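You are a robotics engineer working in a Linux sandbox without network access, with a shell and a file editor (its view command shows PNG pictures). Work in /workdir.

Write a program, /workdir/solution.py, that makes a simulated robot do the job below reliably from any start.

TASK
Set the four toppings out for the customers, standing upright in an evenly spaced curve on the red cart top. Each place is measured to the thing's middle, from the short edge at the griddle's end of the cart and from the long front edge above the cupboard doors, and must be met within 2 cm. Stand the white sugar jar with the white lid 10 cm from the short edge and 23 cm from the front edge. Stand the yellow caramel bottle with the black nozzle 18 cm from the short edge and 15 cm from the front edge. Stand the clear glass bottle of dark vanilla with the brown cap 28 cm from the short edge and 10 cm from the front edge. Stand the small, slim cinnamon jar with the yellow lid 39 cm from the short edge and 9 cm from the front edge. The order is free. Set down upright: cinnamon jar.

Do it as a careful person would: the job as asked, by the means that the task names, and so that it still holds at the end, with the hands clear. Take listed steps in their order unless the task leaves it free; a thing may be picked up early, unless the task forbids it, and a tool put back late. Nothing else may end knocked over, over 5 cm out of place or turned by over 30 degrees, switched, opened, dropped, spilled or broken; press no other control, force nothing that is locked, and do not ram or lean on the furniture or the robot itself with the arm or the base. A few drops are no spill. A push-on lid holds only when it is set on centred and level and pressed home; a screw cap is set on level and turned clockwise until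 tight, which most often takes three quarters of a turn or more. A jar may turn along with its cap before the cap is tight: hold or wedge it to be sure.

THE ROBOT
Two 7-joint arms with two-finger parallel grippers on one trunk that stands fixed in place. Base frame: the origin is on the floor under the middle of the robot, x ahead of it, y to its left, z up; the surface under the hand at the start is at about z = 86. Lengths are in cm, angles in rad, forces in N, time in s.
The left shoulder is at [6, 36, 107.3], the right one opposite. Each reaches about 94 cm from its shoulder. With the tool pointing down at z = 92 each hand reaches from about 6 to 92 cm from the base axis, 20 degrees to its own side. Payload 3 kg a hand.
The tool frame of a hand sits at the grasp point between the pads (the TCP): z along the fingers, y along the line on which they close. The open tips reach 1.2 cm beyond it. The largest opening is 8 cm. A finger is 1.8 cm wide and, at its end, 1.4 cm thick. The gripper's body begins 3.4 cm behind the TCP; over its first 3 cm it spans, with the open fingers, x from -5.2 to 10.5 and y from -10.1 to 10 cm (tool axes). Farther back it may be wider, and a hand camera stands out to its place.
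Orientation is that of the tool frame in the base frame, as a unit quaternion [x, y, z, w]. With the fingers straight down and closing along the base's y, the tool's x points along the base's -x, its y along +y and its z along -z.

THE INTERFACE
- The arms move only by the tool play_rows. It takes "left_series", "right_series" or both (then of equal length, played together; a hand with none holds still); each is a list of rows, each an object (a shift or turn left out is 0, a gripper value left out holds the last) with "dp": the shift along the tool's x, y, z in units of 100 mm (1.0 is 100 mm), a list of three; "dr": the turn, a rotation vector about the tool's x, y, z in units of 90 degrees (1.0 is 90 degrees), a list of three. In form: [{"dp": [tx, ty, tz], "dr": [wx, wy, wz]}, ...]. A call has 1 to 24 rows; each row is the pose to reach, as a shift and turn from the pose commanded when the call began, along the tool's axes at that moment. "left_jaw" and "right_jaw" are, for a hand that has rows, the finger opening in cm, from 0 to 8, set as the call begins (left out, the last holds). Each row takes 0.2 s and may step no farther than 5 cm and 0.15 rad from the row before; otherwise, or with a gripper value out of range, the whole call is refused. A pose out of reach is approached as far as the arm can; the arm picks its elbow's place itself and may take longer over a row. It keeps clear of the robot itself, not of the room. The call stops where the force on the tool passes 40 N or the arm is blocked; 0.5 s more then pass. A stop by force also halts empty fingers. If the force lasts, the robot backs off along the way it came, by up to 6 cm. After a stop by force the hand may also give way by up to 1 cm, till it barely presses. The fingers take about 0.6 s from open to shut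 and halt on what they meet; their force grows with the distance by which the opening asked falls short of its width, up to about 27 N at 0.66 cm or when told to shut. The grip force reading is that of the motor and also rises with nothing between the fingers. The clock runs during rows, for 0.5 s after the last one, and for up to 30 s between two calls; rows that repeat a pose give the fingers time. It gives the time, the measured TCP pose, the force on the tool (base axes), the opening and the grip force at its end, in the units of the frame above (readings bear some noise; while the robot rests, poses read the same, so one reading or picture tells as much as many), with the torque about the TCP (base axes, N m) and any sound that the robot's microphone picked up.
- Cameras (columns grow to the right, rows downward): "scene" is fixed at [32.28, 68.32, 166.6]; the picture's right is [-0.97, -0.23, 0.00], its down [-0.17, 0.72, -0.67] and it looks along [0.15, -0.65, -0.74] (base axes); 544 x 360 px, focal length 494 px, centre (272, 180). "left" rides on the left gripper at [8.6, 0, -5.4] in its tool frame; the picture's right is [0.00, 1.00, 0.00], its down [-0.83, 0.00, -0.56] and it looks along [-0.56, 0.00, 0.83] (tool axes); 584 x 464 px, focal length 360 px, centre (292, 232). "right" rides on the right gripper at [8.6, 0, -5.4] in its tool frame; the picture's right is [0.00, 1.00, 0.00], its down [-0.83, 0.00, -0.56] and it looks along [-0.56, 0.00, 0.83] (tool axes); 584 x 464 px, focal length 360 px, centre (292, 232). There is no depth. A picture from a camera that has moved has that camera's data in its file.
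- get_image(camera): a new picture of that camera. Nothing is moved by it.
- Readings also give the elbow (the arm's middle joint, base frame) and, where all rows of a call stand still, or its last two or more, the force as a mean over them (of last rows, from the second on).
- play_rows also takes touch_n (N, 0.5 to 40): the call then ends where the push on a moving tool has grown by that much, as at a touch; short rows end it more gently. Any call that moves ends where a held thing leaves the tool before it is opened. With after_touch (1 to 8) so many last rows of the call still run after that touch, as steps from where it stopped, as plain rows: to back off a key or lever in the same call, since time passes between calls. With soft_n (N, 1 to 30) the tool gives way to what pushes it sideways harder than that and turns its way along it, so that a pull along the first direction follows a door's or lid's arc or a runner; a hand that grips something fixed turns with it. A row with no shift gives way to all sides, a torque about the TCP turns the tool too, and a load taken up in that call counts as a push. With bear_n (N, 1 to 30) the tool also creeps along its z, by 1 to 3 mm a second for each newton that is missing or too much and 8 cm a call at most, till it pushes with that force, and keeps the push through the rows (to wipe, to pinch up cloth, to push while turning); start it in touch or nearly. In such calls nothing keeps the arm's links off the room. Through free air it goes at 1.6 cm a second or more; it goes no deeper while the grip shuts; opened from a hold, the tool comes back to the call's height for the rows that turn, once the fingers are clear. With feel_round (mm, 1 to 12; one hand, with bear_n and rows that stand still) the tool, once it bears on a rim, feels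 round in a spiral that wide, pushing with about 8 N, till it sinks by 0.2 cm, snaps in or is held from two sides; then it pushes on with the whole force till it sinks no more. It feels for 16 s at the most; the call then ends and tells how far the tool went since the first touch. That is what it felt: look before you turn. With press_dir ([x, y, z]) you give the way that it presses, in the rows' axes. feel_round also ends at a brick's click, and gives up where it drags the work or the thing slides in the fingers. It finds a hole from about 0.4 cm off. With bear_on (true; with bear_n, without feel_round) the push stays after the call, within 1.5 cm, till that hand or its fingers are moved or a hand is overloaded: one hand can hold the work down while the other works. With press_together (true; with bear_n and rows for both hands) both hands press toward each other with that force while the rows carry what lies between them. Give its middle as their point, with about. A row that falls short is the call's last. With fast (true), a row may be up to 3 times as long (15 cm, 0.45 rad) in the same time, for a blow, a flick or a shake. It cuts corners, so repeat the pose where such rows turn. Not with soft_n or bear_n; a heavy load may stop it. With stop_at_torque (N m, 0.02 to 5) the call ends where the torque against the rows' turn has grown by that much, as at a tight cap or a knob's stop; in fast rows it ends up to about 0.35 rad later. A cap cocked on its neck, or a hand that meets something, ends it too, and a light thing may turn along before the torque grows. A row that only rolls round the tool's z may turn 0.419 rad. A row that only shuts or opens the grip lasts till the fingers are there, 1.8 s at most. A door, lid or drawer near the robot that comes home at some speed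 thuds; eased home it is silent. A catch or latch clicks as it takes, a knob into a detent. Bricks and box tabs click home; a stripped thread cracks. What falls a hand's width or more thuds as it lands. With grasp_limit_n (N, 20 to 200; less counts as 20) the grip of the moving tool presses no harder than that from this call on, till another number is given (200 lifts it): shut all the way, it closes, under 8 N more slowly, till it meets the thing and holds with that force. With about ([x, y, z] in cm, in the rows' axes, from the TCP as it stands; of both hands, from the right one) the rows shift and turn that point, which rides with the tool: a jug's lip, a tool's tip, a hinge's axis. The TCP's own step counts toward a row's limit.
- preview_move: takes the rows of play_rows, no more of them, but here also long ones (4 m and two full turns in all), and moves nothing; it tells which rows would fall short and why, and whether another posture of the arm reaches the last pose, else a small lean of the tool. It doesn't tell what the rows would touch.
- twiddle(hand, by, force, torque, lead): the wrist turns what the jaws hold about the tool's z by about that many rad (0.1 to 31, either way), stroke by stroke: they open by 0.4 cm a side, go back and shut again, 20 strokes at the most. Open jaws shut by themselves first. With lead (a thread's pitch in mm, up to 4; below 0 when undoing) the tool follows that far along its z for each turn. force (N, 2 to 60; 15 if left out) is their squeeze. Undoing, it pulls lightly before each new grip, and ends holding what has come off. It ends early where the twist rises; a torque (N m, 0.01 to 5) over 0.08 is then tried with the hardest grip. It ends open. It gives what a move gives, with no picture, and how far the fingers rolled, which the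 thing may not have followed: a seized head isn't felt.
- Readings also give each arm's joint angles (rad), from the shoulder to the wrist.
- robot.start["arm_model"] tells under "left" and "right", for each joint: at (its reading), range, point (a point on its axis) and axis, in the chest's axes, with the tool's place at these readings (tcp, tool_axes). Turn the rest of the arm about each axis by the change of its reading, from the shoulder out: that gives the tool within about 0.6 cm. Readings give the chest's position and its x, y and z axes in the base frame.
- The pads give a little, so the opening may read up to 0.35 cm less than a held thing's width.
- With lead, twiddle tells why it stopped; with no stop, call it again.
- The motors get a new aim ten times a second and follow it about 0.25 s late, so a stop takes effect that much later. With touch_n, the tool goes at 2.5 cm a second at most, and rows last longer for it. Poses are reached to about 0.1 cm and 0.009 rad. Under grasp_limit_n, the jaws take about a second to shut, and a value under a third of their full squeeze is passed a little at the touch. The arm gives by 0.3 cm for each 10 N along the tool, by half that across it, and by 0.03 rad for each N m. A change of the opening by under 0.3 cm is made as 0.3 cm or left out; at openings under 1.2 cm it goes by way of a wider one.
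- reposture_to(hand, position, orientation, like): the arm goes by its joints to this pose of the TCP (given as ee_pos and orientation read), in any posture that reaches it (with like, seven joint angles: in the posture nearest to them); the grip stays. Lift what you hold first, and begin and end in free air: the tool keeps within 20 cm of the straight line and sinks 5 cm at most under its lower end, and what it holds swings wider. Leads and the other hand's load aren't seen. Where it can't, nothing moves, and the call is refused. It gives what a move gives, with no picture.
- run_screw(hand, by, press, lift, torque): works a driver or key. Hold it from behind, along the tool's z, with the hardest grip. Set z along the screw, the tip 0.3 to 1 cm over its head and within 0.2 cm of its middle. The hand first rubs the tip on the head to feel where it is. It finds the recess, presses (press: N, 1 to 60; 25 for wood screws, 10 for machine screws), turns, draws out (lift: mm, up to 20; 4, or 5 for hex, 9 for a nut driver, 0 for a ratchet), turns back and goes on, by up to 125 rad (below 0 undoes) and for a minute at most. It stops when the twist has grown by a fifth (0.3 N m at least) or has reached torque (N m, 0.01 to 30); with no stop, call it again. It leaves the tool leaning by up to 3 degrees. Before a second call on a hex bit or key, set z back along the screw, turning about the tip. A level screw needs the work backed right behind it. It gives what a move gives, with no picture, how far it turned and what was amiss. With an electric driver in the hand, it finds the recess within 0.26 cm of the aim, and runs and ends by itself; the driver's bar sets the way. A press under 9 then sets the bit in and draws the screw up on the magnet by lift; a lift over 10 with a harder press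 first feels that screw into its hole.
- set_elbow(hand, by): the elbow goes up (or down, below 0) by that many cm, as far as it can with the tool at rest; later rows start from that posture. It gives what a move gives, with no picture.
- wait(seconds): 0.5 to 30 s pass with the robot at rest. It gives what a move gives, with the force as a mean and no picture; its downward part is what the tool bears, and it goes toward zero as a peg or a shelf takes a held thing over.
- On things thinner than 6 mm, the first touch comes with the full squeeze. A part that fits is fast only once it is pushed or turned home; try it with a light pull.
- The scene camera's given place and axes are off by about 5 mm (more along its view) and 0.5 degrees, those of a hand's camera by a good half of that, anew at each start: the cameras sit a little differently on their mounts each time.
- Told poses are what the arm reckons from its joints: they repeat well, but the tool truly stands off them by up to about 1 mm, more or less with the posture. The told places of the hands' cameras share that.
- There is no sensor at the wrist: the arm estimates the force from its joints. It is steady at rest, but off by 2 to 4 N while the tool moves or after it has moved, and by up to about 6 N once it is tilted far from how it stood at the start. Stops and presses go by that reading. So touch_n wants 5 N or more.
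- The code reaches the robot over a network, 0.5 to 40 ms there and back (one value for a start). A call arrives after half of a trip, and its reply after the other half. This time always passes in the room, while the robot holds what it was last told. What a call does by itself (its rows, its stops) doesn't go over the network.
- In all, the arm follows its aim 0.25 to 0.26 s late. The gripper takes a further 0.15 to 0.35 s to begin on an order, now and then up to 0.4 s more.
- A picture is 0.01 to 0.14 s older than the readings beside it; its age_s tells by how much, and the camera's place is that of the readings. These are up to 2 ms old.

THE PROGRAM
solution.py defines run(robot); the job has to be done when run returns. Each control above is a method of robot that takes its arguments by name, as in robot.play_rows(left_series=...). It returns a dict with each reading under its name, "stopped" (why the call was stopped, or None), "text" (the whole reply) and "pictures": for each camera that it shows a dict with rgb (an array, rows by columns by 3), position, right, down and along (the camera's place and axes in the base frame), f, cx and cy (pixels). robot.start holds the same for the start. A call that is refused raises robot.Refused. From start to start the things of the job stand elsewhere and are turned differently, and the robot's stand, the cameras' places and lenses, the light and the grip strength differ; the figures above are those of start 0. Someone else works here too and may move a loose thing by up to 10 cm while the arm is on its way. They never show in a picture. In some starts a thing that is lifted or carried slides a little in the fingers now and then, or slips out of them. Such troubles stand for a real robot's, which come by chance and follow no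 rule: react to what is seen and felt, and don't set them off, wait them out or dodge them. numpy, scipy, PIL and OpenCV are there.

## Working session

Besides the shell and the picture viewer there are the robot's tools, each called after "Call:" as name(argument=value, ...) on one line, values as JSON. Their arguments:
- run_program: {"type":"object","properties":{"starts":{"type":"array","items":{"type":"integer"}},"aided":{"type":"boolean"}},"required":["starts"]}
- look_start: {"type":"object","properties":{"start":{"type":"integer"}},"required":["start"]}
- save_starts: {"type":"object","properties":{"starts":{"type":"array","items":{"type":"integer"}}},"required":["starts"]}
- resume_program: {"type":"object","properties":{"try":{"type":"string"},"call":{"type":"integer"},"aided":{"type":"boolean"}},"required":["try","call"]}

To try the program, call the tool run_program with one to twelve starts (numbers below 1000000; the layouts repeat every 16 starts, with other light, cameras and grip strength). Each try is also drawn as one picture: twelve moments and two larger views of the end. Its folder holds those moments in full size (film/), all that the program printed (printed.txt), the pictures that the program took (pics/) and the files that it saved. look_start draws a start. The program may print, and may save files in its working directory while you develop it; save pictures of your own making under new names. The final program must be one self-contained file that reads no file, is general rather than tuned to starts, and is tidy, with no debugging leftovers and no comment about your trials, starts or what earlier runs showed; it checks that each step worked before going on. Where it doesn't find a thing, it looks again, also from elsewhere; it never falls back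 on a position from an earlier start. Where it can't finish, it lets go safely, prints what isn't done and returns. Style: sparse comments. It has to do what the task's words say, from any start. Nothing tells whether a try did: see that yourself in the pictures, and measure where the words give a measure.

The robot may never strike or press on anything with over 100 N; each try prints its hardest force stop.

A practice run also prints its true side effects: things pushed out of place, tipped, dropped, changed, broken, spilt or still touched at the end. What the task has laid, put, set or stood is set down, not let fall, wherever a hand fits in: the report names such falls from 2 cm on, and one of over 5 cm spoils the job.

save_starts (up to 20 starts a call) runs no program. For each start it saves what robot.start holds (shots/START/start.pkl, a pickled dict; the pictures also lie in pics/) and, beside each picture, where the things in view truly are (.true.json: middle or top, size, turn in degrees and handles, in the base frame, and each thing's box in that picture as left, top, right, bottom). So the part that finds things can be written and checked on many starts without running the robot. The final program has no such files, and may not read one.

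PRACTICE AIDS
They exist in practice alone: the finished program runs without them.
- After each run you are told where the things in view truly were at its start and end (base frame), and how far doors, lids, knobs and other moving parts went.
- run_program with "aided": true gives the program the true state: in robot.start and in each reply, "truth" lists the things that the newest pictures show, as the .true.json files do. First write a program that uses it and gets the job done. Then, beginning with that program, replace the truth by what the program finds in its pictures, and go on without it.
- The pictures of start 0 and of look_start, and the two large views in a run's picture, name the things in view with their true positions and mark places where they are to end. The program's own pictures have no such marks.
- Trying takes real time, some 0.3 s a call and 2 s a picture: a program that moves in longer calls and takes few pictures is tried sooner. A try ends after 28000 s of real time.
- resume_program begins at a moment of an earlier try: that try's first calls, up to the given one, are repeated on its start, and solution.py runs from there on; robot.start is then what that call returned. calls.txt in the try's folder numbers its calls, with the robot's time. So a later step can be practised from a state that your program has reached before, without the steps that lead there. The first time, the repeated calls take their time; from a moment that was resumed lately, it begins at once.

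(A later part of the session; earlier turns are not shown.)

```bash
cd /workdir && cat src/2_vision.py && cat src/3_arm.py
```

```text
def ramp(value, low, high):
    return np.clip((value - low) / (high - low), 0, 1)


def blur(image, sigma):
    return cv2.GaussianBlur(image, (0, 0), sigma)


COLOURS = ("red", "yellow", "white", "dark", "filled")


class View:
    """A picture as maps of colour classes and edge directions."""

    def __init__(self, picture, frame, hidden=()):
        self.picture, self.frame = picture, frame
        rgb = blur(np.asarray(picture["rgb"], np.float32), 0.9)
        r, g, b = cv2.split(rgb)
        self.rosy = r - g
        bright = rgb.max(2)
        yellowness = (np.minimum(r, g) - b) / (bright + 10)
        redness = (r - np.maximum(g, b)) / (bright + 15) - np.maximum(yellowness, 0)
        red, yellow = ramp(redness, 0.2, 0.45), ramp(yellowness, 0.2, 0.33)
        plain = (1 - red) * (1 - yellow) * ramp((b - r) / (bright + 15), 0.4, 0.25)
        self.colours = cv2.merge([red, yellow, plain * ramp(bright, 40, 90), plain * ramp(bright, 235, 130), plain])

        # Edge directions as doubled angles, so that clutter cancels and an outline adds up.
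        tone = np.sqrt(rgb + 8)
        gx, gy = cv2.Scharr(tone, -1, 1, 0) / 32, cv2.Scharr(tone, -1, 0, 1) / 32
        edges = np.dstack([(gy * gy - gx * gx).sum(2), -2 * (gx * gy).sum(2)])
        power = np.linalg.norm(edges, axis=2)
        peak = cv2.dilate(power, np.ones((5, 5), np.uint8))
        self.edges = edges / (np.sqrt(power * (peak + 0.04)) + 1e-6)[..., None]
        self.soft_edges = blur(self.edges, 2.2) * 1.7

        self.clear = np.ones(r.shape, np.float32)
        for *centre, radius in hidden:
            x, y, depth = self.relative(np.array(centre))
            if depth > 1:
                u, v = self.pixel(x / depth, y / depth)
                cv2.circle(self.clear, (int(u), int(v)), int(picture["f"] * radius / depth), 0, -1)

    @property
    def eye(self):
        return self.frame.point(self.picture["position"])

    @property
    def axes(self):
        return self.frame.vector([self.picture[key] for key in ("right", "down", "along")])

    def relative(self, points):
        return (points - self.eye) @ self.axes.T

    def pixel(self, x, y):
        return self.picture["cx"] - 0.5 + self.picture["f"] * x, self.picture["cy"] - 0.5 + self.picture["f"] * y

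    def sample(self, image, relative):
        """Values of a map at a two-dimensional array of points in camera axes; zero outside the picture."""
        depth = np.maximum(relative[..., 2], 0.01)
        u, v = self.pixel(relative[..., 0] / depth, relative[..., 1] / depth)
        return cv2.remap(image, np.float32(u).clip(-9, 9999), np.float32(v).clip(-9, 9999), cv2.INTER_LINEAR)


def find_corner(views):
    """Rough (x, y, yaw) of the red top's corner near the robot, or None."""
    grid = np.mgrid[-130:131, -130:131, 0:1][..., 0].transpose(1, 2, 0).astype(float)
    red = seen = 0
    for view in views:
        relative = view.relative(grid)
        clear = view.sample(view.clear, relative)
        red, seen = red + clear * view.sample(view.colours[..., 0], relative), seen + clear
    red = red / (seen + 0.3)
    x, y = np.mgrid[-60:61, -60:61]
    inside = (x > 0) & (y > 0)
    stencil = np.float32(inside & ((x < 15) | (y < 25))) - 2.5 * np.float32(~inside & (x > -15) & (y > -15))
    best = (0.0, None)
    for degrees in range(0, 360, 2):
        turned = cv2.warpAffine(stencil, cv2.getRotationMatrix2D((60, 60), degrees, 1), stencil.shape)
        score = cv2.filter2D(red, -1, turned, borderType=cv2.BORDER_CONSTANT) / turned.clip(0).sum()
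        score[np.linalg.norm(grid, axis=2) > 85] = 0
        at = np.unravel_index(score.argmax(), score.shape)
        if score[at] > best[0]:
            best = (score[at], (*grid[at][:2], np.radians(degrees)))
    return best[1] if best[0] > 0.25 else None


def fit_corner(views, reach):
    """Correction (x, y, yaw) that lays the frame on the top's two edges, or None."""
    along, across = np.arange(3.0, 75.0, 0.5), np.arange(-reach, reach, 0.04)
    equations = [[], []]
    for view, edge in itertools.product(views, (0, 1)):
        if view.eye[edge] < 1:  # from outside, the top's red flank would be taken for it
            continue
        points = np.zeros((len(along), len(across), 3))
        points[..., edge], points[..., 1 - edge] = across, along[:, None]
        relative = view.relative(points)
        rise = ndimage.gaussian_filter1d(view.sample(view.rosy, relative), 3, order=1)
        red, clear = view.sample(view.colours[..., 0], relative), view.sample(view.clear, relative)
        for i, k in enumerate(rise.argmax(1)):
            if (15 < k < len(across) - 15 and clear[i, k - 15:k + 15].min() > 0.99
                    and red[i, k + 10] - red[i, k - 10] > 0.6):
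                equations[edge].append((0, 1, along[i], across[k]) if edge else (1, 0, -along[i], across[k]))
    if min(map(len, equations)) < 25:
        return None
    table = np.vstack(equations)
    fit = np.zeros(3)
    for loss, scale in (("soft_l1", 0.3), ("cauchy", 0.4)):
        fit = least_squares(lambda p: table[:, :3] @ p - table[:, 3], fit, loss=loss, f_scale=scale).x
    agree = np.abs(table[:, :3] @ fit - table[:, 3]) < 0.7
    return fit if table[agree, :2].sum(0).min() >= 25 else None


def appearance(thing, out, up):
    """What an eye sees of a topping, for eyes `out` from its axis and `up` from its foot.

    In axes x toward the eye and z along the topping: outline points with tangents and weights,
    then surface points with colours and weights.
    """
    out, up = out[:, None], up[:, None]
    profile = [(0.0, 0.0, thing.bands[0][4])]
    for low, high, r0, r1, colour in thing.bands:
        if abs(r0 - profile[-1][1]) > 0.2:
            profile.append((low, r0, colour if r0 > profile[-1][1] else profile[-1][2]))
        profile.append((high, r1, colour))
    profile.append((thing.height, 0.0, profile[-1][2]))
    faces = list(zip(profile, profile[1:]))

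    def facing(face, angle):
        (h0, r0, _), (h1, r1, _) = face
        lean = ((h1 - h0) * (out * np.cos(angle) - r0) - (r1 - r0) * (up - h0)) / np.hypot(h1 - h0, r1 - r0)
        return lean / np.hypot(out, up - h0)

    def gather(*parts):
        return np.stack(np.broadcast_arrays(out, *parts)[1:], -1)

    outline, surface = [], []
    ring = np.linspace(-np.pi, np.pi, 20, endpoint=False) + np.pi / 20
    for below, above in zip(faces, faces[1:]):
        h, r, colour = below[1]
        a, b = facing(below, ring) > 0, facing(above, ring) > 0
        crease = 1.0 if colour != above[1][2] and "clear" != above[1][2] else 0.5 * (above[1][0] == h)
        weight = np.where(a != b, 1.0, crease * (a & b)) * min(r, 1.5) * (0.15 if h == 0 else 0.4)
        outline.append(gather(r * np.cos(ring), r * np.sin(ring), h, weight, -np.sin(ring), np.cos(ring), 0))
    for face in faces:
        (h0, r0, _), (h1, r1, colour) = face
        share = np.array([0.17, 0.5, 0.83])
        h, r = h0 + share * (h1 - h0), r0 + share * (r1 - r0)
        if h1 > h0:
            slope = (r1 - r0) / (h1 - h0)
            cos = np.clip((r0 + slope * (up - h0)) / np.maximum(out, 0.01), -1, 1)
            weight = (np.abs(cos) < 1) * min(h1 - h0, 3.5) / 3 * out / np.hypot(out, up - h)
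            for sin in (np.sqrt(1 - cos ** 2), -np.sqrt(1 - cos ** 2)):
                outline.append(gather(r * cos, r * sin, h, weight, slope * cos, slope * sin, 1))
        if colour != "clear":
            angle = np.array([0, 0.7, -0.7, 2.1, -2.1])
            area = np.sqrt(np.hypot(h1 - h0, r1 - r0) * r[1])
            surface.append(gather(r[1] * np.cos(angle), r[1] * np.sin(angle), h[1],
                                  area * np.maximum(facing(face, angle), 0), COLOURS.index(colour)))

    tables = np.concatenate(outline, 1), np.concatenate(surface, 1)
    for table in tables:
        x, y, z = table[..., 0], table[..., 1], table[..., 2]
        for h, r, _ in profile[1:-1]:
            share = (h - z) / np.where(up == z, 1e-6, up - z)
            table[..., 3] *= ~((share > 1e-4) & (np.hypot(x + share * (out - x), y - share * y) < r - 0.1))
    return [np.float32(table[:, table[..., 3].any(0)]) for table in tables]


def match(thing, view, feet, axes, soft=False):
    """How well the topping fits the view at each (foot, axis), and how much of it the view would show."""
    axes = np.broadcast_to(axes, feet.shape)
    sight = view.eye - feet
    up = (sight * axes).sum(1)
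    toward = sight - up[:, None] * axes
    eyes = np.column_stack([np.linalg.norm(toward, axis=1), up])
    cell = 3.0 if soft else 0.5
    eyes, which = np.unique(np.round(eyes / cell) * cell, axis=0, return_inverse=True)
    outline, surface = (table[which.ravel()] for table in appearance(thing, *eyes.T))
    basis = np.float32(np.stack([unit(toward), np.cross(axes, unit(toward)), axes], 1) @ view.axes.T)
    origin = np.float32(view.relative(feet))[:, None]

    points, tangents = origin + outline[..., :3] @ basis, outline[..., 4:] @ basis
    tx = tangents[..., 0] * points[..., 2] - tangents[..., 2] * points[..., 0]
    ty = tangents[..., 1] * points[..., 2] - tangents[..., 2] * points[..., 1]
    edges = view.sample(view.soft_edges if soft else view.edges, points)
    aligned = (edges[..., 0] * (tx * tx - ty * ty) + edges[..., 1] * 2 * tx * ty) / (tx * tx + ty * ty + 1e-6)
    weight = outline[..., 3] * view.sample(view.clear, points)
    shown = weight.sum(1) / (outline[..., 3].sum(1) + 1e-6)
    shape = (weight * aligned).sum(1) / (weight.sum(1) + 1.0)

    points = origin + surface[..., :3] @ basis
    hue = np.take_along_axis(view.sample(view.colours, points), surface[..., 4:].astype(int), 2)[..., 0]
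    weight = surface[..., 3] * view.sample(view.clear, points)
    tint = (weight * hue).sum(1) / (weight.sum(1) + 0.1)
    return np.maximum(shape, 0) * ramp(tint, 0.35, 0.8), ramp(shown, 0.4, 0.9)


def evidence(thing, views, feet, axes, soft=False):
    """The fit over all views that show each (foot, axis)."""
    axes = np.broadcast_to(axes, feet.shape)
    total, count = np.zeros((2, len(feet)))
    for view, part in itertools.product(views, np.array_split(np.arange(len(feet)), len(feet) // 4000 + 1)):
        fit, shown = match(thing, view, feet[part], axes[part], soft)
        shown = shown * np.minimum(1, 55 / np.linalg.norm(view.eye - feet[part], axis=1)) ** 2
        total[part] += fit * shown
        count[part] += shown
    return total / np.maximum(count, 1) ** 0.8


def refine(thing, views, foot, axis, reach=0.8):
    """The best fit near (foot, axis), as (score, foot, axis)."""
    lying = axis[2] < 0.5
    for span, soft in ((reach, True), (0.4, False), (0.1, False)):
        steps = np.linspace(-span, span, 2 * max(3, int(span / 0.15)) + 1)
        dx, dy, turn = (part.ravel() for part in np.meshgrid(steps, steps, steps[::2] * 0.2 if lying else 0.0))
        axes = Rotation.from_rotvec(np.outer(turn, UP)).apply(axis)
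        feet = foot + np.column_stack([dx, dy, 0 * dx]) + (axis - axes) * thing.height / 2
        scores = evidence(thing, views, feet, axes, soft)
        best = (scores - 1e-4 * np.hypot(dx, dy)).argmax()
        foot, axis = feet[best], axes[best]
    return scores[best], foot, axis


def search(thing, views, lying=False, keep=4):
    """The best fits anywhere on the free top, as (score, foot, axis), best first."""
    step = 1.2 if lying else 0.6
    middles = np.mgrid[1:80:step, 1:72:step, 0:1].reshape(3, -1).T + thing.radius * UP
    middles = middles[distance_to(middles, []) > thing.radius - 1.2]
    if lying:
        heading = np.radians(np.arange(0, 360, 12))
        axes = np.tile(np.column_stack([np.cos(heading), np.sin(heading), 0 * heading]), (len(middles), 1))
        middles = np.repeat(middles, len(heading), 0)
        feet = middles - axes * thing.height / 2
    else:
        feet, axes = middles * (1, 1, 0), np.tile(UP, (len(middles), 1))
    scores = evidence(thing, views, feet, axes, soft=True)
    found = []
    for _ in range(keep):
        best = scores.argmax()
        found.append(refine(thing, views, feet[best], axes[best], 0.6 * step))
        scores[(np.linalg.norm(middles - middles[best], axis=1) < 2.5) & (axes @ axes[best] > 0.8)] = -1
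    return sorted(found, key=lambda fit: -fit[0])


def hand_balls(opening):
    """Spheres (x, y, z, radius) in the tool frame that fill the fingers, body, cameras and wrist."""
    balls = [(-3.9, 0, -5.7, 2.0), (-3.9, 0, -7.3, 2.0), (9.7, 0, -6.6, 2.4), (6.0, 0, -8.0, 1.5)]
    balls += [(0, 0, z, 4.8) for z in (-13.5, -17, -21, -25)]
    balls += [(0, y, -5.6, 2.4) for y in np.linspace(-8, 8, 9)]
    balls += [(0, y, -8.5, 3.2) for y in np.linspace(-7.2, 7.2, 5)]
    for side in (-1, 1):
        balls += [(0, side * (opening / 2 + 0.6), 0.2, 1.1), (0, side * (opening / 2 + 1.3), -2.0, 1.4),
                  (0, side * 8.9, -4.7, 1.6), (0, side * 6.2, -13.0, 3.0)]
    return np.array(balls)


def hand_clearance(poses, opening, rods):
    balls = hand_balls(opening)
    centres = poses[..., None, :3] + balls[:, :3] @ tool_axes(poses)
    return (np.minimum(distance_to(centres, rods), centres[..., 2]) - balls[:, 3]).min(-1)


class Arm:
    def __init__(self, robot, name, frame):
        self.robot, self.name, self.frame = robot, name, frame
        self.side = 1 if name == "left" else -1
        self.model = {key: np.array(value, float) for key, value in robot.start["arm_model"][name].items()}
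        self.chest = np.array(robot.start["chest position"]), np.array(robot.start["chest axes"])
        self.base_yaw = 0.0
        self.reply = robot.start

    def read(self, what):
        return np.array(self.reply[f"{self.name}_{what}"], float)

    @property
    def joints(self):
        return self.read("joint angles")

    @property
    def gap(self):
        return float(self.read("finger_gap"))

    @property
    def axes(self):
        return self.frame.vector(Rotation.from_quat(self.read("orientation")).as_matrix().T)

    @property
    def pose(self):
        x, y, z = self.axes
        near = self.base_yaw - self.frame.yaw
        yaw = near + wrap(np.arctan2(-y[0], y[1]) - near)
        return np.array([*self.frame.point(self.read("ee_pos")), yaw, np.arctan2(-x[2], -z[2])])

    @property
    def shoulder(self):
        return self.frame.point(self.chest[0] + self.model["point"][0] @ self.chest[1])

    def bearing(self, point):
        """The heading from the shoulder to a point, unwrapped about straight ahead."""
        dx, dy = np.asarray(point)[:2] - self.shoulder[:2]
        return wrap(np.arctan2(dy, dx) + self.frame.yaw) - self.frame.yaw

    def forward(self, joints):
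        """Joint places, joint axes, TCP and tool axes for a batch of postures."""
        rot = np.tile(self.frame.vector(self.chest[1]).T, (len(joints), 1, 1))
        shift = self.frame.point(self.chest[0])
        places, spins = [], []
        for point, axis, angle in zip(self.model["point"], unit(self.model["axis"]), (joints - self.model["at"]).T):
            places.append(rot @ point + shift)
            spins.append(rot @ axis)
            rot = rot @ Rotation.from_rotvec(np.outer(angle, axis)).as_matrix()
            shift = places[-1] - rot @ point
        return (np.stack(places, 1), np.stack(spins, 1), rot @ self.model["tcp"] + shift,
                self.model["tool_axes"] @ rot.transpose(0, 2, 1))

    def rods(self):
        """Rough cylinders round the upper arm, the forearm and the hand as they stand."""
        places, _, tcp, axes = (part[0] for part in self.forward(self.joints[None]))
        links = (places[0], places[3], 11.0), (places[3], places[4], 11.0)
        return [(a, b + 6 * unit(b - a), r) for a, b, r in links] + [(tcp + axes[2], tcp - 29 * axes[2], 10.5)]

    def fingers(self):
        """Spheres (x, y, z, radius) that cover the fingers in the hand's own pictures."""
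        balls = np.array([(0, side * (self.gap / 2 + y), z, r) for side in (-1, 1)
                          for y, z, r in ((0.5, 0.4, 1.3), (0.9, -1.0, 1.4), (1.5, -2.3, 1.6), (1.7, -3.2, 1.6))])
        return np.column_stack([self.pose[:3] + balls[:, :3] @ self.axes, balls[:, 3]])

    def column(self):
        return [(self.shoulder - 35 * UP, self.shoulder, 8.0), (self.shoulder - 8 * UP, self.shoulder + 6 * UP, 11.5)]

    def rehearse(self, paths, opening, rods, joints=None):
        """Follow paths (steps, batch, 5) by least joint motion, as the arm does; give costs and last postures."""
        joints = np.broadcast_to(self.joints if joints is None else joints, (paths.shape[1], 7)).copy()
        low, high = self.model["range"].T.copy()
        low[3] = 0.6  # short of the stretched elbow
        slack, centres = np.full(len(joints), np.inf), []
        for poses in paths:
            before, wanted = joints, tool_axes(poses)
            for _ in range(3):
                places, spins, tcp, axes = self.forward(joints)
                error = np.hstack([(poses[:, :3] - tcp) / 100, np.cross(axes, wanted).sum(1) / 2])
                jac = np.concatenate([np.cross(spins, tcp[:, None] - places) / 100, spins], 2)
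                gram = jac.transpose(0, 2, 1) @ jac + 1e-5 * np.eye(6)
                joints = joints + np.clip(jac @ np.linalg.solve(gram, error[..., None]), -0.5, 0.5)[..., 0]
            lost = (np.abs(error).max(1) > 0.004) | (np.abs(joints - before).max(1) > 0.7)
            slack = np.minimum(slack, np.where(lost, 0, np.minimum(joints - low, high - joints).min(1)))
            wrist, elbow = places[:, 4], places[:, 3]
            inward, back = -self.side * spins[:, 5], self.side * spins[:, 4]
            centres.append([wrist, (wrist + tcp - 21 * axes[:, 2]) / 2, wrist + 7 * inward,
                            wrist + 6 * inward + 8 * back, wrist + 4 * inward + 15 * back,
                            wrist + 22 * back, wrist + 29 * back, elbow + 5 * spins[:, 3], elbow - 5 * spins[:, 3]])
        centres = np.array(centres)
        radii = np.array([6.0, 5.5, 6.2, 6.0, 6.0, 6.5, 6.5, 6.8, 6.8])[:, None]
        links = (np.minimum(distance_to(centres, rods), centres[..., 2]) - radii).min((0, 1))
        hand = hand_clearance(paths, opening, rods).min(0)
        strain = np.where(slack < 0.08, np.inf, 4 * np.exp(-np.maximum(slack, 0) / 0.15))
        return crowding(links) + crowding(hand) + strain + 0.25 * joints[:, 2] ** 2, joints

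    def rows(self, poses):
        start, axes = self.pose, self.axes
        turns = Rotation.from_matrix(axes @ tool_axes(poses).transpose(0, 2, 1)).as_rotvec() / (np.pi / 2)
        shifts = (poses[:, :3] - start[:3]) @ axes.T / 10
        return [{"dp": dp.tolist(), "dr": dr.tolist()} for dp, dr in zip(shifts, turns)]

    def reaches(self, corners):
        poses = densify([self.pose, *corners], 100.0, 1.2)[:24]
        try:
            return "fall short" not in self.robot.preview_move(**{f"{self.name}_series": self.rows(poses)})["text"]
        except self.robot.Refused:
            return False

    def play(self, rows, jaw=None, **options):
        if jaw is not None:
            options[f"{self.name}_jaw"] = float(jaw)
        self.reply = self.robot.play_rows(**{f"{self.name}_series": rows}, **options)
        return self.reply["stopped"]

    def move(self, *corners, step=4.0, turn=0.12, **options):
        """Go through the poses; give the reason if the move was stopped."""
        poses = densify([self.pose, *corners], step, turn)
        for part in np.array_split(poses, -(-len(poses) // 22)):
            stopped = self.play(self.rows(part), **options)
            self.base_yaw = part[len(part) // 2, 3] + self.frame.yaw
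            if stopped:
                return stopped
        return None

    def set_jaw(self, opening):
        self.play([{"dp": [0, 0, 0]}] * 5, jaw=opening)
```

```bash
cd /workdir && cat src/4_plan.py && cat src/5_job.py && cat dev/hook_aided.py && ls dev runs
```

```text
@dataclass
class Transfer:
    cost: float
    thing: Topping
    arm: Arm
    grasp: np.ndarray
    route: np.ndarray  # lifted, by way of, over the place
    place: np.ndarray


def in_front(pose):
    """The pose drawn out to where the hand can turn without meeting the post."""
    return shifted(pose, np.maximum(pose[..., 1:2] - 32.0, 0) * (0.25, -1.0, 0.0))


def approach(grasp):
    """The poses that lead to a grasp: in front of the post, overhead, looking, ready and gripping."""
    look = backed(grasp, LOOK_BACK)
    return [in_front(raised(look)), raised(look), look, backed(grasp, READY_BACK), grasp]


class Planner:
    def __init__(self, arms, things):
        self.arms, self.things = arms, things

    def others(self, thing):
        return [rod for other in self.things if other is not thing and other.foot is not None for rod in other.rods()]

    def obstacles(self, arm, thing=None):
        rods = self.others(thing)
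        for other in self.arms:
            rods += other.column() + ([] if other is arm else other.rods())
        return rods

    def room(self, thing, feet, rods):
        """Clearance round the topping if it stood with its foot at each of these places."""
        heights, radii = thing.balls()
        return (distance_to(feet[..., None, :] + heights[:, None] * UP, rods) - radii).min(-1)

    def grasps(self, arm, thing, spot):
        """Grips of the topping standing at spot, by tilt and yaw, with their costs and postures."""
        tilt, height = np.array(thing.grips).T[..., None]
        swing = np.radians(np.arange(-225, 136, 15))
        yaw = arm.bearing(spot) + arm.side * swing
        poses = np.stack(np.broadcast_arrays(*spot[:2], height, yaw, np.radians(tilt)), -1)
        paths = densify([arm.pose, *approach(poses.reshape(-1, 5))], 4.0, 0.25)
        cost, joints = arm.rehearse(paths, thing.opening, self.obstacles(arm, thing))
        cost = cost.reshape(poses.shape[:2]) + 0.25 * np.abs(swing) + 0.15 * np.arange(len(tilt))[:, None]
        return poses, cost, joints.reshape(*poses.shape[:2], 7)

    def carry(self, arm, thing, grasp, place, joints=None):
        """The cheapest way from grasp to place, low over the top where there is room; gives cost and route."""
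        rods = self.obstacles(arm, thing)
        aside = np.cross(UP, unit((place - grasp)[:3]))
        ways = list(itertools.product(CARRY_HEIGHTS, np.linspace(0.1, 0.9, 5), np.linspace(-15, 15, 11)))
        routes = np.array([[shifted(pose, height * UP) for pose in
                            (grasp, shifted(grasp + share * (place - grasp), detour * aside), place)]
                           for height, share, detour in ways]).transpose(1, 0, 2)
        paths = densify(routes, 2.0, 0.15)
        feet = paths[..., :3] - grasp[2] * UP
        # It may stand closer to something than it would be carried, but then must come no closer.
        tight = self.room(thing, grasp[:3] - grasp[2] * UP, rods)
        cost = crowding(self.room(thing, feet, rods).min(0) + max(0.0, MIN_CLEARANCE + 0.2 - tight))
        overhang = np.maximum(min(3.0, grasp[:2].min()) - feet[..., :2].min((0, 2)), 0)
        cost = cost + 3 * overhang + [5 * (h > 5) + 0.3 * h + 0.04 * abs(d) for h, _, d in ways]
        best = np.argsort(cost.reshape(len(CARRY_HEIGHTS), -1))[:, :10]
        best = (best + np.arange(0, len(ways), len(ways) // len(best))[:, None]).ravel()
        cost[best] += crowding(hand_clearance(paths[:, best], thing.grip_width, rods).min(0))
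        best = best[np.argsort(cost[best])[:5]]
        whole = densify([grasp, *routes[:, best], *approach(place)[::-1]], 4.0, 0.25)
        cost = cost[best] + 0.5 * arm.rehearse(whole, thing.grip_width, rods, joints)[0]
        return cost.min(), routes[:, best[cost.argmin()]]

    def transfers(self, thing, spot):
        """Ways to move a standing topping to spot, cheapest first."""
        if self.room(thing, np.array([*spot, 0.0]), self.others(thing)) < 1.0:
            return []
        pairs = []
        for arm in self.arms:
            grasps, pick_cost, joints = self.grasps(arm, thing, thing.foot)
            if np.isinf(pick_cost.min()):
                continue
            places, place_cost, _ = self.grasps(arm, thing, spot)
            cost = pick_cost[:, :, None] + place_cost[:, None] + 0.3 * abs(grasps[:, :, None, 3] - places[:, None, :, 3])
            for t, table in enumerate(cost):
                for _ in range(3):
                    i, j = np.unravel_index(table.argmin(), table.shape)
                    pairs.append((table[i, j], arm, grasps[t, i], places[t, j], joints[t, i]))
                    table[max(i - 1, 0):i + 2, max(j - 1, 0):j + 2] = np.inf
        found = []
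        for cost, arm, grasp, place, joints in sorted(pairs, key=lambda pair: pair[0]):
            if np.isinf(cost) or (len(found) >= 3 and cost + 1.5 > min(way.cost for way in found)):
                break
            extra, route = self.carry(arm, thing, grasp, place, joints)
            if np.isfinite(extra):
                found.append(Transfer(cost + extra, thing, arm, grasp, route, place))
        return sorted(found, key=lambda way: way.cost)

    def asides(self, thing):
        """Ways to stand a topping where it hinders neither the other toppings nor their places."""
        spots = np.mgrid[6:62:2.0, 6:34:2.0, 0:1].reshape(3, -1).T
        goals = np.array([other.goal for other in self.things if other is not thing])
        free = np.minimum(self.room(thing, spots, self.others(thing)),
                          np.linalg.norm(spots[:, None, :2] - goals, axis=-1).min(1) - 6)
        worth = np.minimum(free, 7) - 0.05 * np.linalg.norm(spots - thing.foot, axis=1)
        worth[np.linalg.norm(spots - thing.foot, axis=1) < 5] = -np.inf
        for _ in range(3):
            spot = spots[worth.argmax()]
            ways = self.transfers(thing, spot[:2])
            if ways:
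                return ways
            worth[np.linalg.norm(spots - spot, axis=1) < 10] = -np.inf
        return []

    def next_transfer(self, waiting):
        """The safest next move: a topping to its place or, where they hinder each other, one to the side."""
        def nuisance(thing, spot):
            # Standing near a waiting topping or its place hinders the hand there, most of all at a lower one.
            return sum((14 if thing.height > other.height + 3 else 7)
                       * np.exp(-(np.linalg.norm(np.subtract(spot[:2], near)) / 10) ** 2)
                       for other in waiting if other is not thing for near in (other.goal, other.foot[:2]))

        def price(way):
            extra = 7 * (np.linalg.norm(way.place[:2] - way.thing.goal) > PLACED_WITHIN)
            return way.cost + extra + nuisance(way.thing, way.place) - 0.5 * nuisance(way.thing, way.thing.foot)

        standing = [thing for thing in waiting if thing.upright]
        ways = [way for thing in standing for way in self.transfers(thing, thing.goal)]
        if min(map(price, ways), default=np.inf) > 7:
            ways += [way for thing in standing if nuisance(thing, thing.foot) > 2 for way in self.asides(thing)]
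        for way in sorted(ways, key=price):
            if way.arm.reaches([*approach(way.grasp), *way.route, *approach(way.place)[::-1]]):
                return way
        return None

    def route(self, arm, pose):
        """Clear corners for the empty hand from where it is to a pose, or None."""
        start = arm.pose
        lifted = in_front(raised(start))
        middle = (lifted + pose) / 2
        inward = unit((arm.shoulder - middle[:3]) * (1, 1, 0))
        offsets = np.array([a * inward + b * np.cross(UP, inward) + c * UP
                            for a in (0, 12) for b in (0, -12, 12) for c in (0, 8)])
        vias = shifted(np.tile(middle, (len(offsets), 1)), offsets)
        paths = densify([start, raised(start), lifted, vias, pose], 4.0, 0.25)
        cost = arm.rehearse(paths, arm.gap, self.obstacles(arm))[0] + 0.03 * np.linalg.norm(offsets, axis=1)
        return [raised(start), lifted, vias[cost.argmin()], pose] if np.isfinite(cost.min()) else None


CAMERA_PLACE = np.array([8.6, 0.0, -5.4])
CAMERA_LEAN = 0.6
WORK_MIDDLE = np.array([27.0, 24.0, 5.0])


def camera_pose(eye, target, yaw):
    """The pose that puts the hand camera at eye, pitched toward target."""
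    sight = np.asarray(target, float) - eye
    ahead = sight[0] * np.cos(yaw) + sight[1] * np.sin(yaw)
    pose = np.array([*eye, yaw, np.arctan2(ahead, -sight[2]) - CAMERA_LEAN])
    return shifted(pose, -CAMERA_PLACE @ tool_axes(pose))


def rest_pose(arm):
    """Swung out of the other arm's way, with the camera on the work."""
    bearing = arm.bearing(WORK_MIDDLE) + 0.75 * arm.side
    eye = arm.shoulder + (31 * np.cos(bearing), 31 * np.sin(bearing), 23)
    sight = WORK_MIDDLE - eye
    return camera_pose(eye, WORK_MIDDLE, bearing + wrap(np.arctan2(sight[1], sight[0]) - bearing))



import pickle
NAMES={'sugar jar':'sugar jar','caramel bottle':'caramel sauce bottle','vanilla bottle':'vanilla bottle','cinnamon jar':'cinnamon jar'}
LOG=open('log.txt','w')
def log(*a): print(*a,file=LOG,flush=True)
def run(robot):
    np.set_printoptions(precision=2,suppress=True,linewidth=200)
    fr=Frame();arms=[Arm(robot,n,fr) for n in ('left','right')];things=make_toppings();P=Planner(arms,things)
    T={};meta=[]
    def eat(r):
        for t in r.get('truth',[]): T[t['name']]=t
    def snap(tag,*cams):
        for c in cams:
            r=robot.get_image(camera=c);eat(r)
            meta.append(dict(tag=tag,cam=c,truth=dict(T),fresh=[t['name'] for t in r['truth']],replies=[{k:v for k,v in a.reply.items() if k not in('pictures','truth')} for a in arms]))
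        pickle.dump(meta,open('meta.pkl','wb'))
    def update():
        for t in things:
            d=T[NAMES[t.name]];t.foot=fr.point(d['centre'])*(1,1,0);t.axis=UP if d['tilt']<20 else np.array([1.,0,0])
    def mv(a,*c,**k):
        s=a.move(*c,**k);log('  mv',a.name,a.reply['t'],'err',a.pose-c[-1],'gap',a.gap,a.read('finger_force'),a.read('contact_force'),a.joints,s,[l for l in a.reply['text'].split('\n') if not l.startswith(('left_','right_','chest','t:'))and 'allow' not in l]);return s
    def rest(a):
        r=P.route(a,rest_pose(a)) or [rest_pose(a)];mv(a,*r)
        like=[-a.side*(a.bearing(a.pose)+fr.yaw),-0.7,0,2.2,0.3,1.5,-1.2]
        if abs(a.joints[2])>0.3:
            a.reply=robot.reposture_to(hand=a.name,position=a.read('ee_pos').tolist(),orientation=a.read('orientation').tolist(),like=like);log('  reposture',a.joints,a.reply['t'])
    eat(robot.start)
    for a in arms: mv(a,np.array([36,22*a.side,49,0,-0.3]))
    snap('first','left','right','scene')
    t=T['paper tray'];an=np.radians(t['yaw']+86)
    V=np.array([np.cos(an),np.sin(an)]);U=np.array([np.sin(an),-np.cos(an)])
    fr.move(*(np.array(t['centre'][:2])-22.7*U-45.4*V),an-np.pi/2);update()
    near=min(arms,key=lambda a:abs(np.linalg.norm(a.shoulder[:2]-(16,12))-42))
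    rest(arms[near is arms[0]])
    eye=np.array([16,12,42.]);yaw=near.bearing(eye)
    mv(near,camera_pose(eye,(16+8*np.cos(yaw),12+8*np.sin(yaw),0),yaw));snap('corner',near.name)
    rest(near)
    for k in range(9):
        snap('survey','left','right','scene');update()
        w=[t for t in things if t.miss>1]
        log('state',[(t.name[:3],t.foot[:2],T[NAMES[t.name]]['tilt']) for t in things])
        if not w: break
        m=P.next_transfer(w)
        if m is None: print('NOPLAN');break
        a,t=m.arm,m.thing;log('plan',t.name,a.name,m.cost,m.grasp,m.place,m.route[1])
        def rel(tag):
            d=T[NAMES[t.name]];log('  ',tag,fr.point(d['centre'])-a.pose[:3],d['tilt'],d['foot_top_z'])
        def moved(tag):
            old=[x.foot for x in things];update()
            for o,x in zip(old,things):
                if np.linalg.norm(o-x.foot)>0.5: print('MOVED',tag,'going for',t.name,':',x.name,o,x.foot);return True
        ap=approach(m.grasp)
        mv(a,*ap[:3],jaw=t.opening);snap('look '+t.name,a.name)
        if moved('look'): rest(a);continue
        mv(a,ap[3]);snap('ready '+t.name,a.name,'scene')
        if moved('ready'): mv(a,ap[2]);rest(a);continue
        s=mv(a,ap[4],step=1,touch_n=10);snap('at '+t.name,a.name)
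        if moved('at') or s: print('descent',s);mv(a,ap[2]);rest(a);continue
        a.set_jaw(0);snap('shut '+t.name,a.name);rel('shut')
        s=mv(a,m.route[0],step=1.5);snap('lift '+t.name,a.name);rel('lift')
        s=s or mv(a,*m.route[1:],step=2.5,turn=0.08);snap('over '+t.name,a.name);rel('over')
        if s or a.gap<t.grip_width-1:
            print('LOST',t.name,s,a.gap,T[NAMES[t.name]]);a.set_jaw(8);mv(a,backed(a.pose,10));rest(a);continue
        mv(a,shifted(m.place,1.2*UP),step=0.5,touch_n=6)
        mv(a,shifted(m.place,-0.7*UP),step=0.15,touch_n=5);snap('down '+t.name,a.name);rel('down')
        a.set_jaw(t.opening);ap=approach(m.place)
        mv(a,ap[3],ap[2],step=2.5);snap('done '+t.name,a.name)
        rest(a)
    print([(t.name[:3],round(t.miss,2)) for t in things])
dev:
a.txt
b.txt
common.py
data.py
hook_aided.py
kin0.py
kin1.py
m_left_0.png
m_left_1.png
m_left_2.png
m_left_3.png
m_right_0.png
m_right_1.png
m_right_2.png
m_right_3.png
m_scene_0.png
m_scene_1.png
m_scene_2.png
m_scene_3.png
mont.py
o.png
plantest.py
pt.sh
sheet.py
sol.py
truth.py
v1.py
v2.py
vt.py

runs:
002_start1
003_start0
003_start6
004_start0
005_start0
005_start1
005_start2
006_start19
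006_start20
006_start22
006_start23
006_start25
006_start27
006_start30
```

```bash
cd /workdir && cat dev/common.py dev/data.py dev/vt.py dev/v1.py dev/v2.py dev/sheet.py; nproc; ls runs/006_start19 runs/006_start19/pics | head -40; head -c 2500 runs/006_start19/log.txt
```

```text
import json,pickle,numpy as np,cv2
def start(s): return pickle.load(open(f'/workdir/shots/{s}/start.pkl','rb'))
def truth(s):
    T={}
    for c in ['scene','left','right']:
        for t in json.load(open(f'/workdir/shots/{s}/pics/000_{c}.true.json'))['things']:
            T.setdefault(t['name'],t)
    return T
def cart(s):
    t=truth(s%16)['paper tray']; a=np.radians(t['yaw']+86)
    V=np.array([np.cos(a),np.sin(a)]);U=np.array([np.sin(a),-np.cos(a)])
    return np.array(t['centre'][:2])-22.7*U-45.4*V,U,V
def tocart(s,p):
    o,U,V=cart(s);d=np.array(p)[...,:2]-o
    return np.stack([d@U,d@V],-1)
def tobase(s,p):
    o,U,V=cart(s);p=np.array(p,float)
    return np.concatenate([o+p[...,:1]*U+p[...,1:2]*V,p[...,2:]],-1)
def proj(c,P):
    d=np.array(P,float)-np.array(c['position']);z=d@np.array(c['along'])
    return np.stack([c['cx']+c['f']*(d@np.array(c['right']))/z,c['cy']+c['f']*(d@np.array(c['down']))/z],-1),z
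def ray(c,p):
    return np.array(c['along'])+(p[0]-c['cx'])/c['f']*np.array(c['right'])+(p[1]-c['cy'])/c['f']*np.array(c['down'])
def load(f):
    c=json.load(open(f+'.json'));c={k:np.array(v) if isinstance(v,list) else v for k,v in c.items()}
    c['rgb']=cv2.imread(f+'.png')[:,:,::-1].copy();return c
def rect(c,O,A,B,ar,br,ppc=30,grid=True):
    a=np.arange(ar[0],ar[1],1/ppc);b=np.arange(br[1],br[0],-1/ppc)
    P=np.array(O)+a[None,:,None]*np.array(A)+b[:,None,None]*np.array(B)
    q,z=proj(c,P);im=cv2.remap(c['rgb'][:,:,::-1].copy(),q[...,0].astype('f'),q[...,1].astype('f'),cv2.INTER_CUBIC)
    im=(255*(im/255)**0.7).astype('uint8')
    if grid:
        for x in range(int(np.ceil(ar[0])),int(ar[1])):
            for y in range(int(np.ceil(br[0])),int(br[1])+1):
                cv2.circle(im,(int((x-ar[0])*ppc),int((br[1]-y)*ppc)),1,(0,255,0) if x else (255,255,0),-1)
        for y in range(int(br[0]),int(br[1]),2): cv2.putText(im,str(y),(0,int((br[1]-y)*ppc)+4),0,0.4,(0,255,0),1)
    return im
from common import *
import glob,os
def runs(pat='00[56]_*'):
    for d in sorted(glob.glob('/workdir/runs/'+pat)):
        if not os.path.exists(d+'/meta.pkl'): continue
        meta=pickle.load(open(d+'/meta.pkl','rb'));fs=[f[:-4] for f in sorted(glob.glob(d+'/pics/*.png')) if '/000_' not in f]
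        assert len(fs)==len(meta),(d,len(fs),len(meta))
        for m,f in zip(meta,fs): m['file']=f
        yield int(d.split('start')[-1]),meta
import sys,time
from data import *
from sol import *
from plantest import Fake,NAMES
np.set_printoptions(precision=2,suppress=True,linewidth=200)
def trueframe(s):
    fr=Frame();o,U,V=cart(s);fr.move(*o,np.arctan2(U[1],U[0]));return fr
_F={}
def view(s,m,fr):
    hid=()
    if m['cam']!='scene':
        if s%16 not in _F: _F[s%16]=Fake(s%16)
        a=Arm(_F[s%16],m['cam'],fr);a.reply=m['replies'][m['cam']=='right'];hid=a.fingers()
    return View(load(m['file']),fr,hid)
def tfoot(m,t,fr): return fr.point(m['truth'][NAMES[t.name]]['centre'])*(1,1,0)
from vt import *
for s,meta in runs():
    t0=time.time();fr=Frame();vs=[view(s,m,fr) for m in meta[:7]];tf=trueframe(s)
    c=find_corner(vs[:3]);fr.move(*c);e0=np.r_[tf.point(fr.origin)[:2],np.degrees(wrap(fr.yaw-tf.yaw))]
    for reach in (5,2): fr.move(*fit_corner([v for v,m in zip(vs,meta) if m['cam']!='scene'],reach))
    e1=np.r_[tf.point(fr.origin)[:2],np.degrees(wrap(fr.yaw-tf.yaw))];t1=time.time()
    out=[];vs=[view(s,m,tf) for m in meta[:7]]
    for t in make_toppings():
        f=search(t,vs);tr=tfoot(meta[6],t,tf);bad=[x[0] for x in f if np.linalg.norm(x[1]-tr)>2]
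        out.append(f'{t.name[:3]} {f[0][0]:.2f}/{max(bad+[0]):.2f} e{np.linalg.norm(f[0][1]-tr):.2f}')
    print(s,e0,e1,*out,f'{t1-t0:.1f}s {time.time()-t1:.1f}s',flush=True)
from vt import *
along, across = np.arange(3.0, 75.0, 0.5), np.arange(-2.5, 2.5, 0.04)
ALL=[[],[]]
for s,meta in runs():
    tf=trueframe(s);res={}
    for m in meta:
        if m['cam']=='scene': continue
        v=view(s,m,tf)
        for edge in (0,1):
            if v.eye[edge]<1: continue
            points = np.zeros((len(along), len(across), 3))
            points[..., edge], points[..., 1 - edge] = across, along[:, None]
            rel=v.relative(points);rise = ndimage.gaussian_filter1d(v.sample(v.rosy, rel), 3, order=1)
            red, clear = v.sample(v.colours[..., 0], rel), v.sample(v.clear, rel)
            for i,k in enumerate(rise.argmax(1)):
                if 15<k<len(across)-15 and clear[i,k-15:k+15].min()>.99 and red[i,k+10]-red[i,k-10]>.6 and np.linalg.norm(rel[i,k])<60:
                    ALL[edge].append((along[i],across[k]));res.setdefault((m['cam'][0],edge),[]).append(across[k])
    print(s,{k:round(float(np.median(x)),2) for k,x in sorted(res.items())})
for e in (0,1):
    a=np.array(ALL[e]);print(e,[(b,round(float(np.median(a[(a[:,0]//10==b//10),1])),2)) for b in range(0,70,10)])
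import sys,cv2,numpy as np
# usage: sheet.py cols scale files...
cols=int(sys.argv[1]);sc=float(sys.argv[2]);ims=[]
for f in sys.argv[3:]:
    im=cv2.imread(f);c=np.zeros((464,584,3),np.uint8);im=im[:464,:584];c[:im.shape[0],:im.shape[1]]=im
    c=cv2.resize(c,None,fx=sc,fy=sc,interpolation=cv2.INTER_AREA if sc<1 else cv2.INTER_CUBIC)
    cv2.putText(c,'/'.join(f.split('/')[-3::2])[:-4],(3,14),0,0.45,(0,255,0),1);ims.append(c)
while len(ims)%cols: ims.append(0*ims[0])
cv2.imwrite('/workdir/dev/o.png',np.vstack([np.hstack(ims[i:i+cols]) for i in range(0,len(ims),cols)]))
2
runs/006_start19:
calls.txt
film
film.png
log.txt
meta.pkl
pics
printed.txt
solution.py

runs/006_start19/pics:
000_left.json
000_left.png
000_right.json
000_right.png
000_scene.json
000_scene.png
003_left.json
003_left.png
004_right.json
004_right.png
005_scene.json
005_scene.png
010_left.json
010_left.png
012_left.json
012_left.png
013_right.json
013_right.png
014_scene.json
014_scene.png
017_right.json
017_right.png
020_right.json
020_right.png
021_scene.json
021_scene.png
023_right.json
023_right.png
025_right.json
  mv left 2.1 err [-0.07  0.05 -0.04 -0.    0.01] gap 8.0 0.0 [-0.2  0.1 -0.4] [ 0.13 -0.42  0.15  1.73  0.16  2.11  0.33] None []
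  mv right 4.5 err [-0.03  0.07 -0.07 -0.01  0.  ] gap 8.0 0.1 [ 0.4  1.3 -2.2] [ 0.33 -0.41  0.02  1.73  0.13  2.1   0.4 ] None []
  mv right 7.5 err [-0.01  0.07 -0.02  0.01  0.  ] gap 8.0 0.0 [ 1.1  1.2 -0.2] [ 0.56 -0.81 -0.39  2.26 -0.03  1.36 -0.74] None []
  reposture [ 0.01 -0.72 -0.05  2.25  0.28  1.41 -1.03] 9.1
  mv left 11.4 err [-0.02 -0.07 -0.06  0.    0.  ] gap 8.0 0.1 [-0.2  1.1 -0.8] [ 0.39  0.61  0.32  0.84 -0.14  2.12  0.08] None []
  mv left 14.5 err [-0.04 -0.05  0.12 -0.   -0.  ] gap 8.0 0.1 [ 1.1 -0.2  0.3] [ 0.07 -0.73 -0.18  2.25  0.13  1.42 -0.94] None []
state [('sug', array([11.46, 56.64]), 0), ('car', array([ 6.15, 34.79]), 0), ('van', array([38.54, 10.61]), 0), ('cin', array([26.02, 29.35]), 0)]
plan vanilla bottle right 1.1161393297470024 [38.54 10.61 14.7   1.17  0.  ] [28.   10.   14.7   1.33  0.  ] [33.27 10.31 17.7   1.25  0.  ]
  mv right 19.5 err [ 0.01  0.05  0.    0.   -0.  ] gap 6.4 0.1 [ 1.   0.3 -1.3] [ 0.1   0.38  0.36  1.4  -0.13  1.38  0.07] None []
  mv right 20.6 err [-0.04 -0.04  0.07  0.   -0.  ] gap 6.4 0.0 [-0.3  2.4 -2.1] [ 0.1   0.41  0.35  1.57 -0.14  1.19  0.08] None []
  mv right 23.2 err [-0.01 -0.05 -0.06  0.   -0.  ] gap 6.4 0.1 [-0.2  1.9  0.4] [ 0.1   0.45  0.34  1.65 -0.16  1.08  0.09] None []
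   shut [-0.01  0.06 -6.93] 0 [86.0, 101.4]
  mv right 26.9 err [-0.01  0.03  0.01  0.01 -0.  ] gap 0.0 19.9 [ 0.4  1.2 -1.6] [ 0.1   0.42  0.34  1.6  -0.15  1.14  0.09] stopped in row 3 (right hand): the held thing left the tool; the commanded pose is now the measured one ['stopped in row 3 (right hand): the held thing left the tool; the commanded pose is now the measured one']
   lift [ -0.06   0.04 -10.01] 0 [86.0, 101.4]
   over [ -0.06   0.04 -10.01] 0 [86.0, 101.4]
  mv right 30.1 err [ 0.04 -0.05 -0.04  0.    0.  ] gap 8.0 0.0 [-0.4  0.4 -0.8] [ 0.12  0.38  0.34  1.41 -0.13  1.38  0.07] None []
  mv right 33.1 err [-0.11  0.02 -0.01 -0.    0.  ] gap 8.0 0.0 [ 0.9  0.9 -1.6] [ 0.02 -0.73 -0.06  2.26  0.28  1.4  -1.02] None []
state [('sug', array([11.46, 56.64]), 0), ('car', array([ 6.15, 34.79]), 0), ('van', array([38.47, 10.68]), 0), ('cin', array([26.02, 29.35]), 0)]
plan vanilla bottle right 1.1121050737246163 [38.47 10.68 14.7   1.18  0.  ] [28.   10.   14.7   1.33  0.  ] [33.23 10.34 17.7   1.25  0.  ]
  mv right 37.9 err [-0.03  0.01 -0.04 -0.   -0.  ] gap 6.4 0.0 
```

View /workdir/start0/pics/000_scene.png

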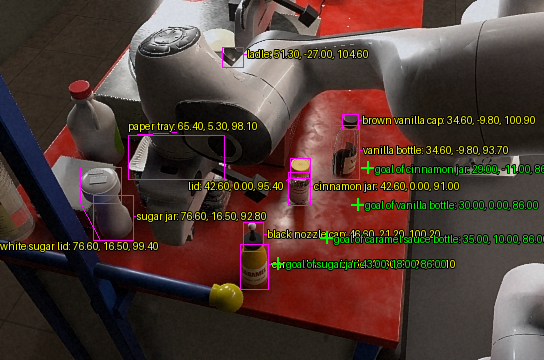

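```bash
cd /workdir && python dev/sheet.py 5 0.55 $(ls runs/006_start20/pics/*.png | grep -v /000_ | head -20)
```

```text
(no output)
```

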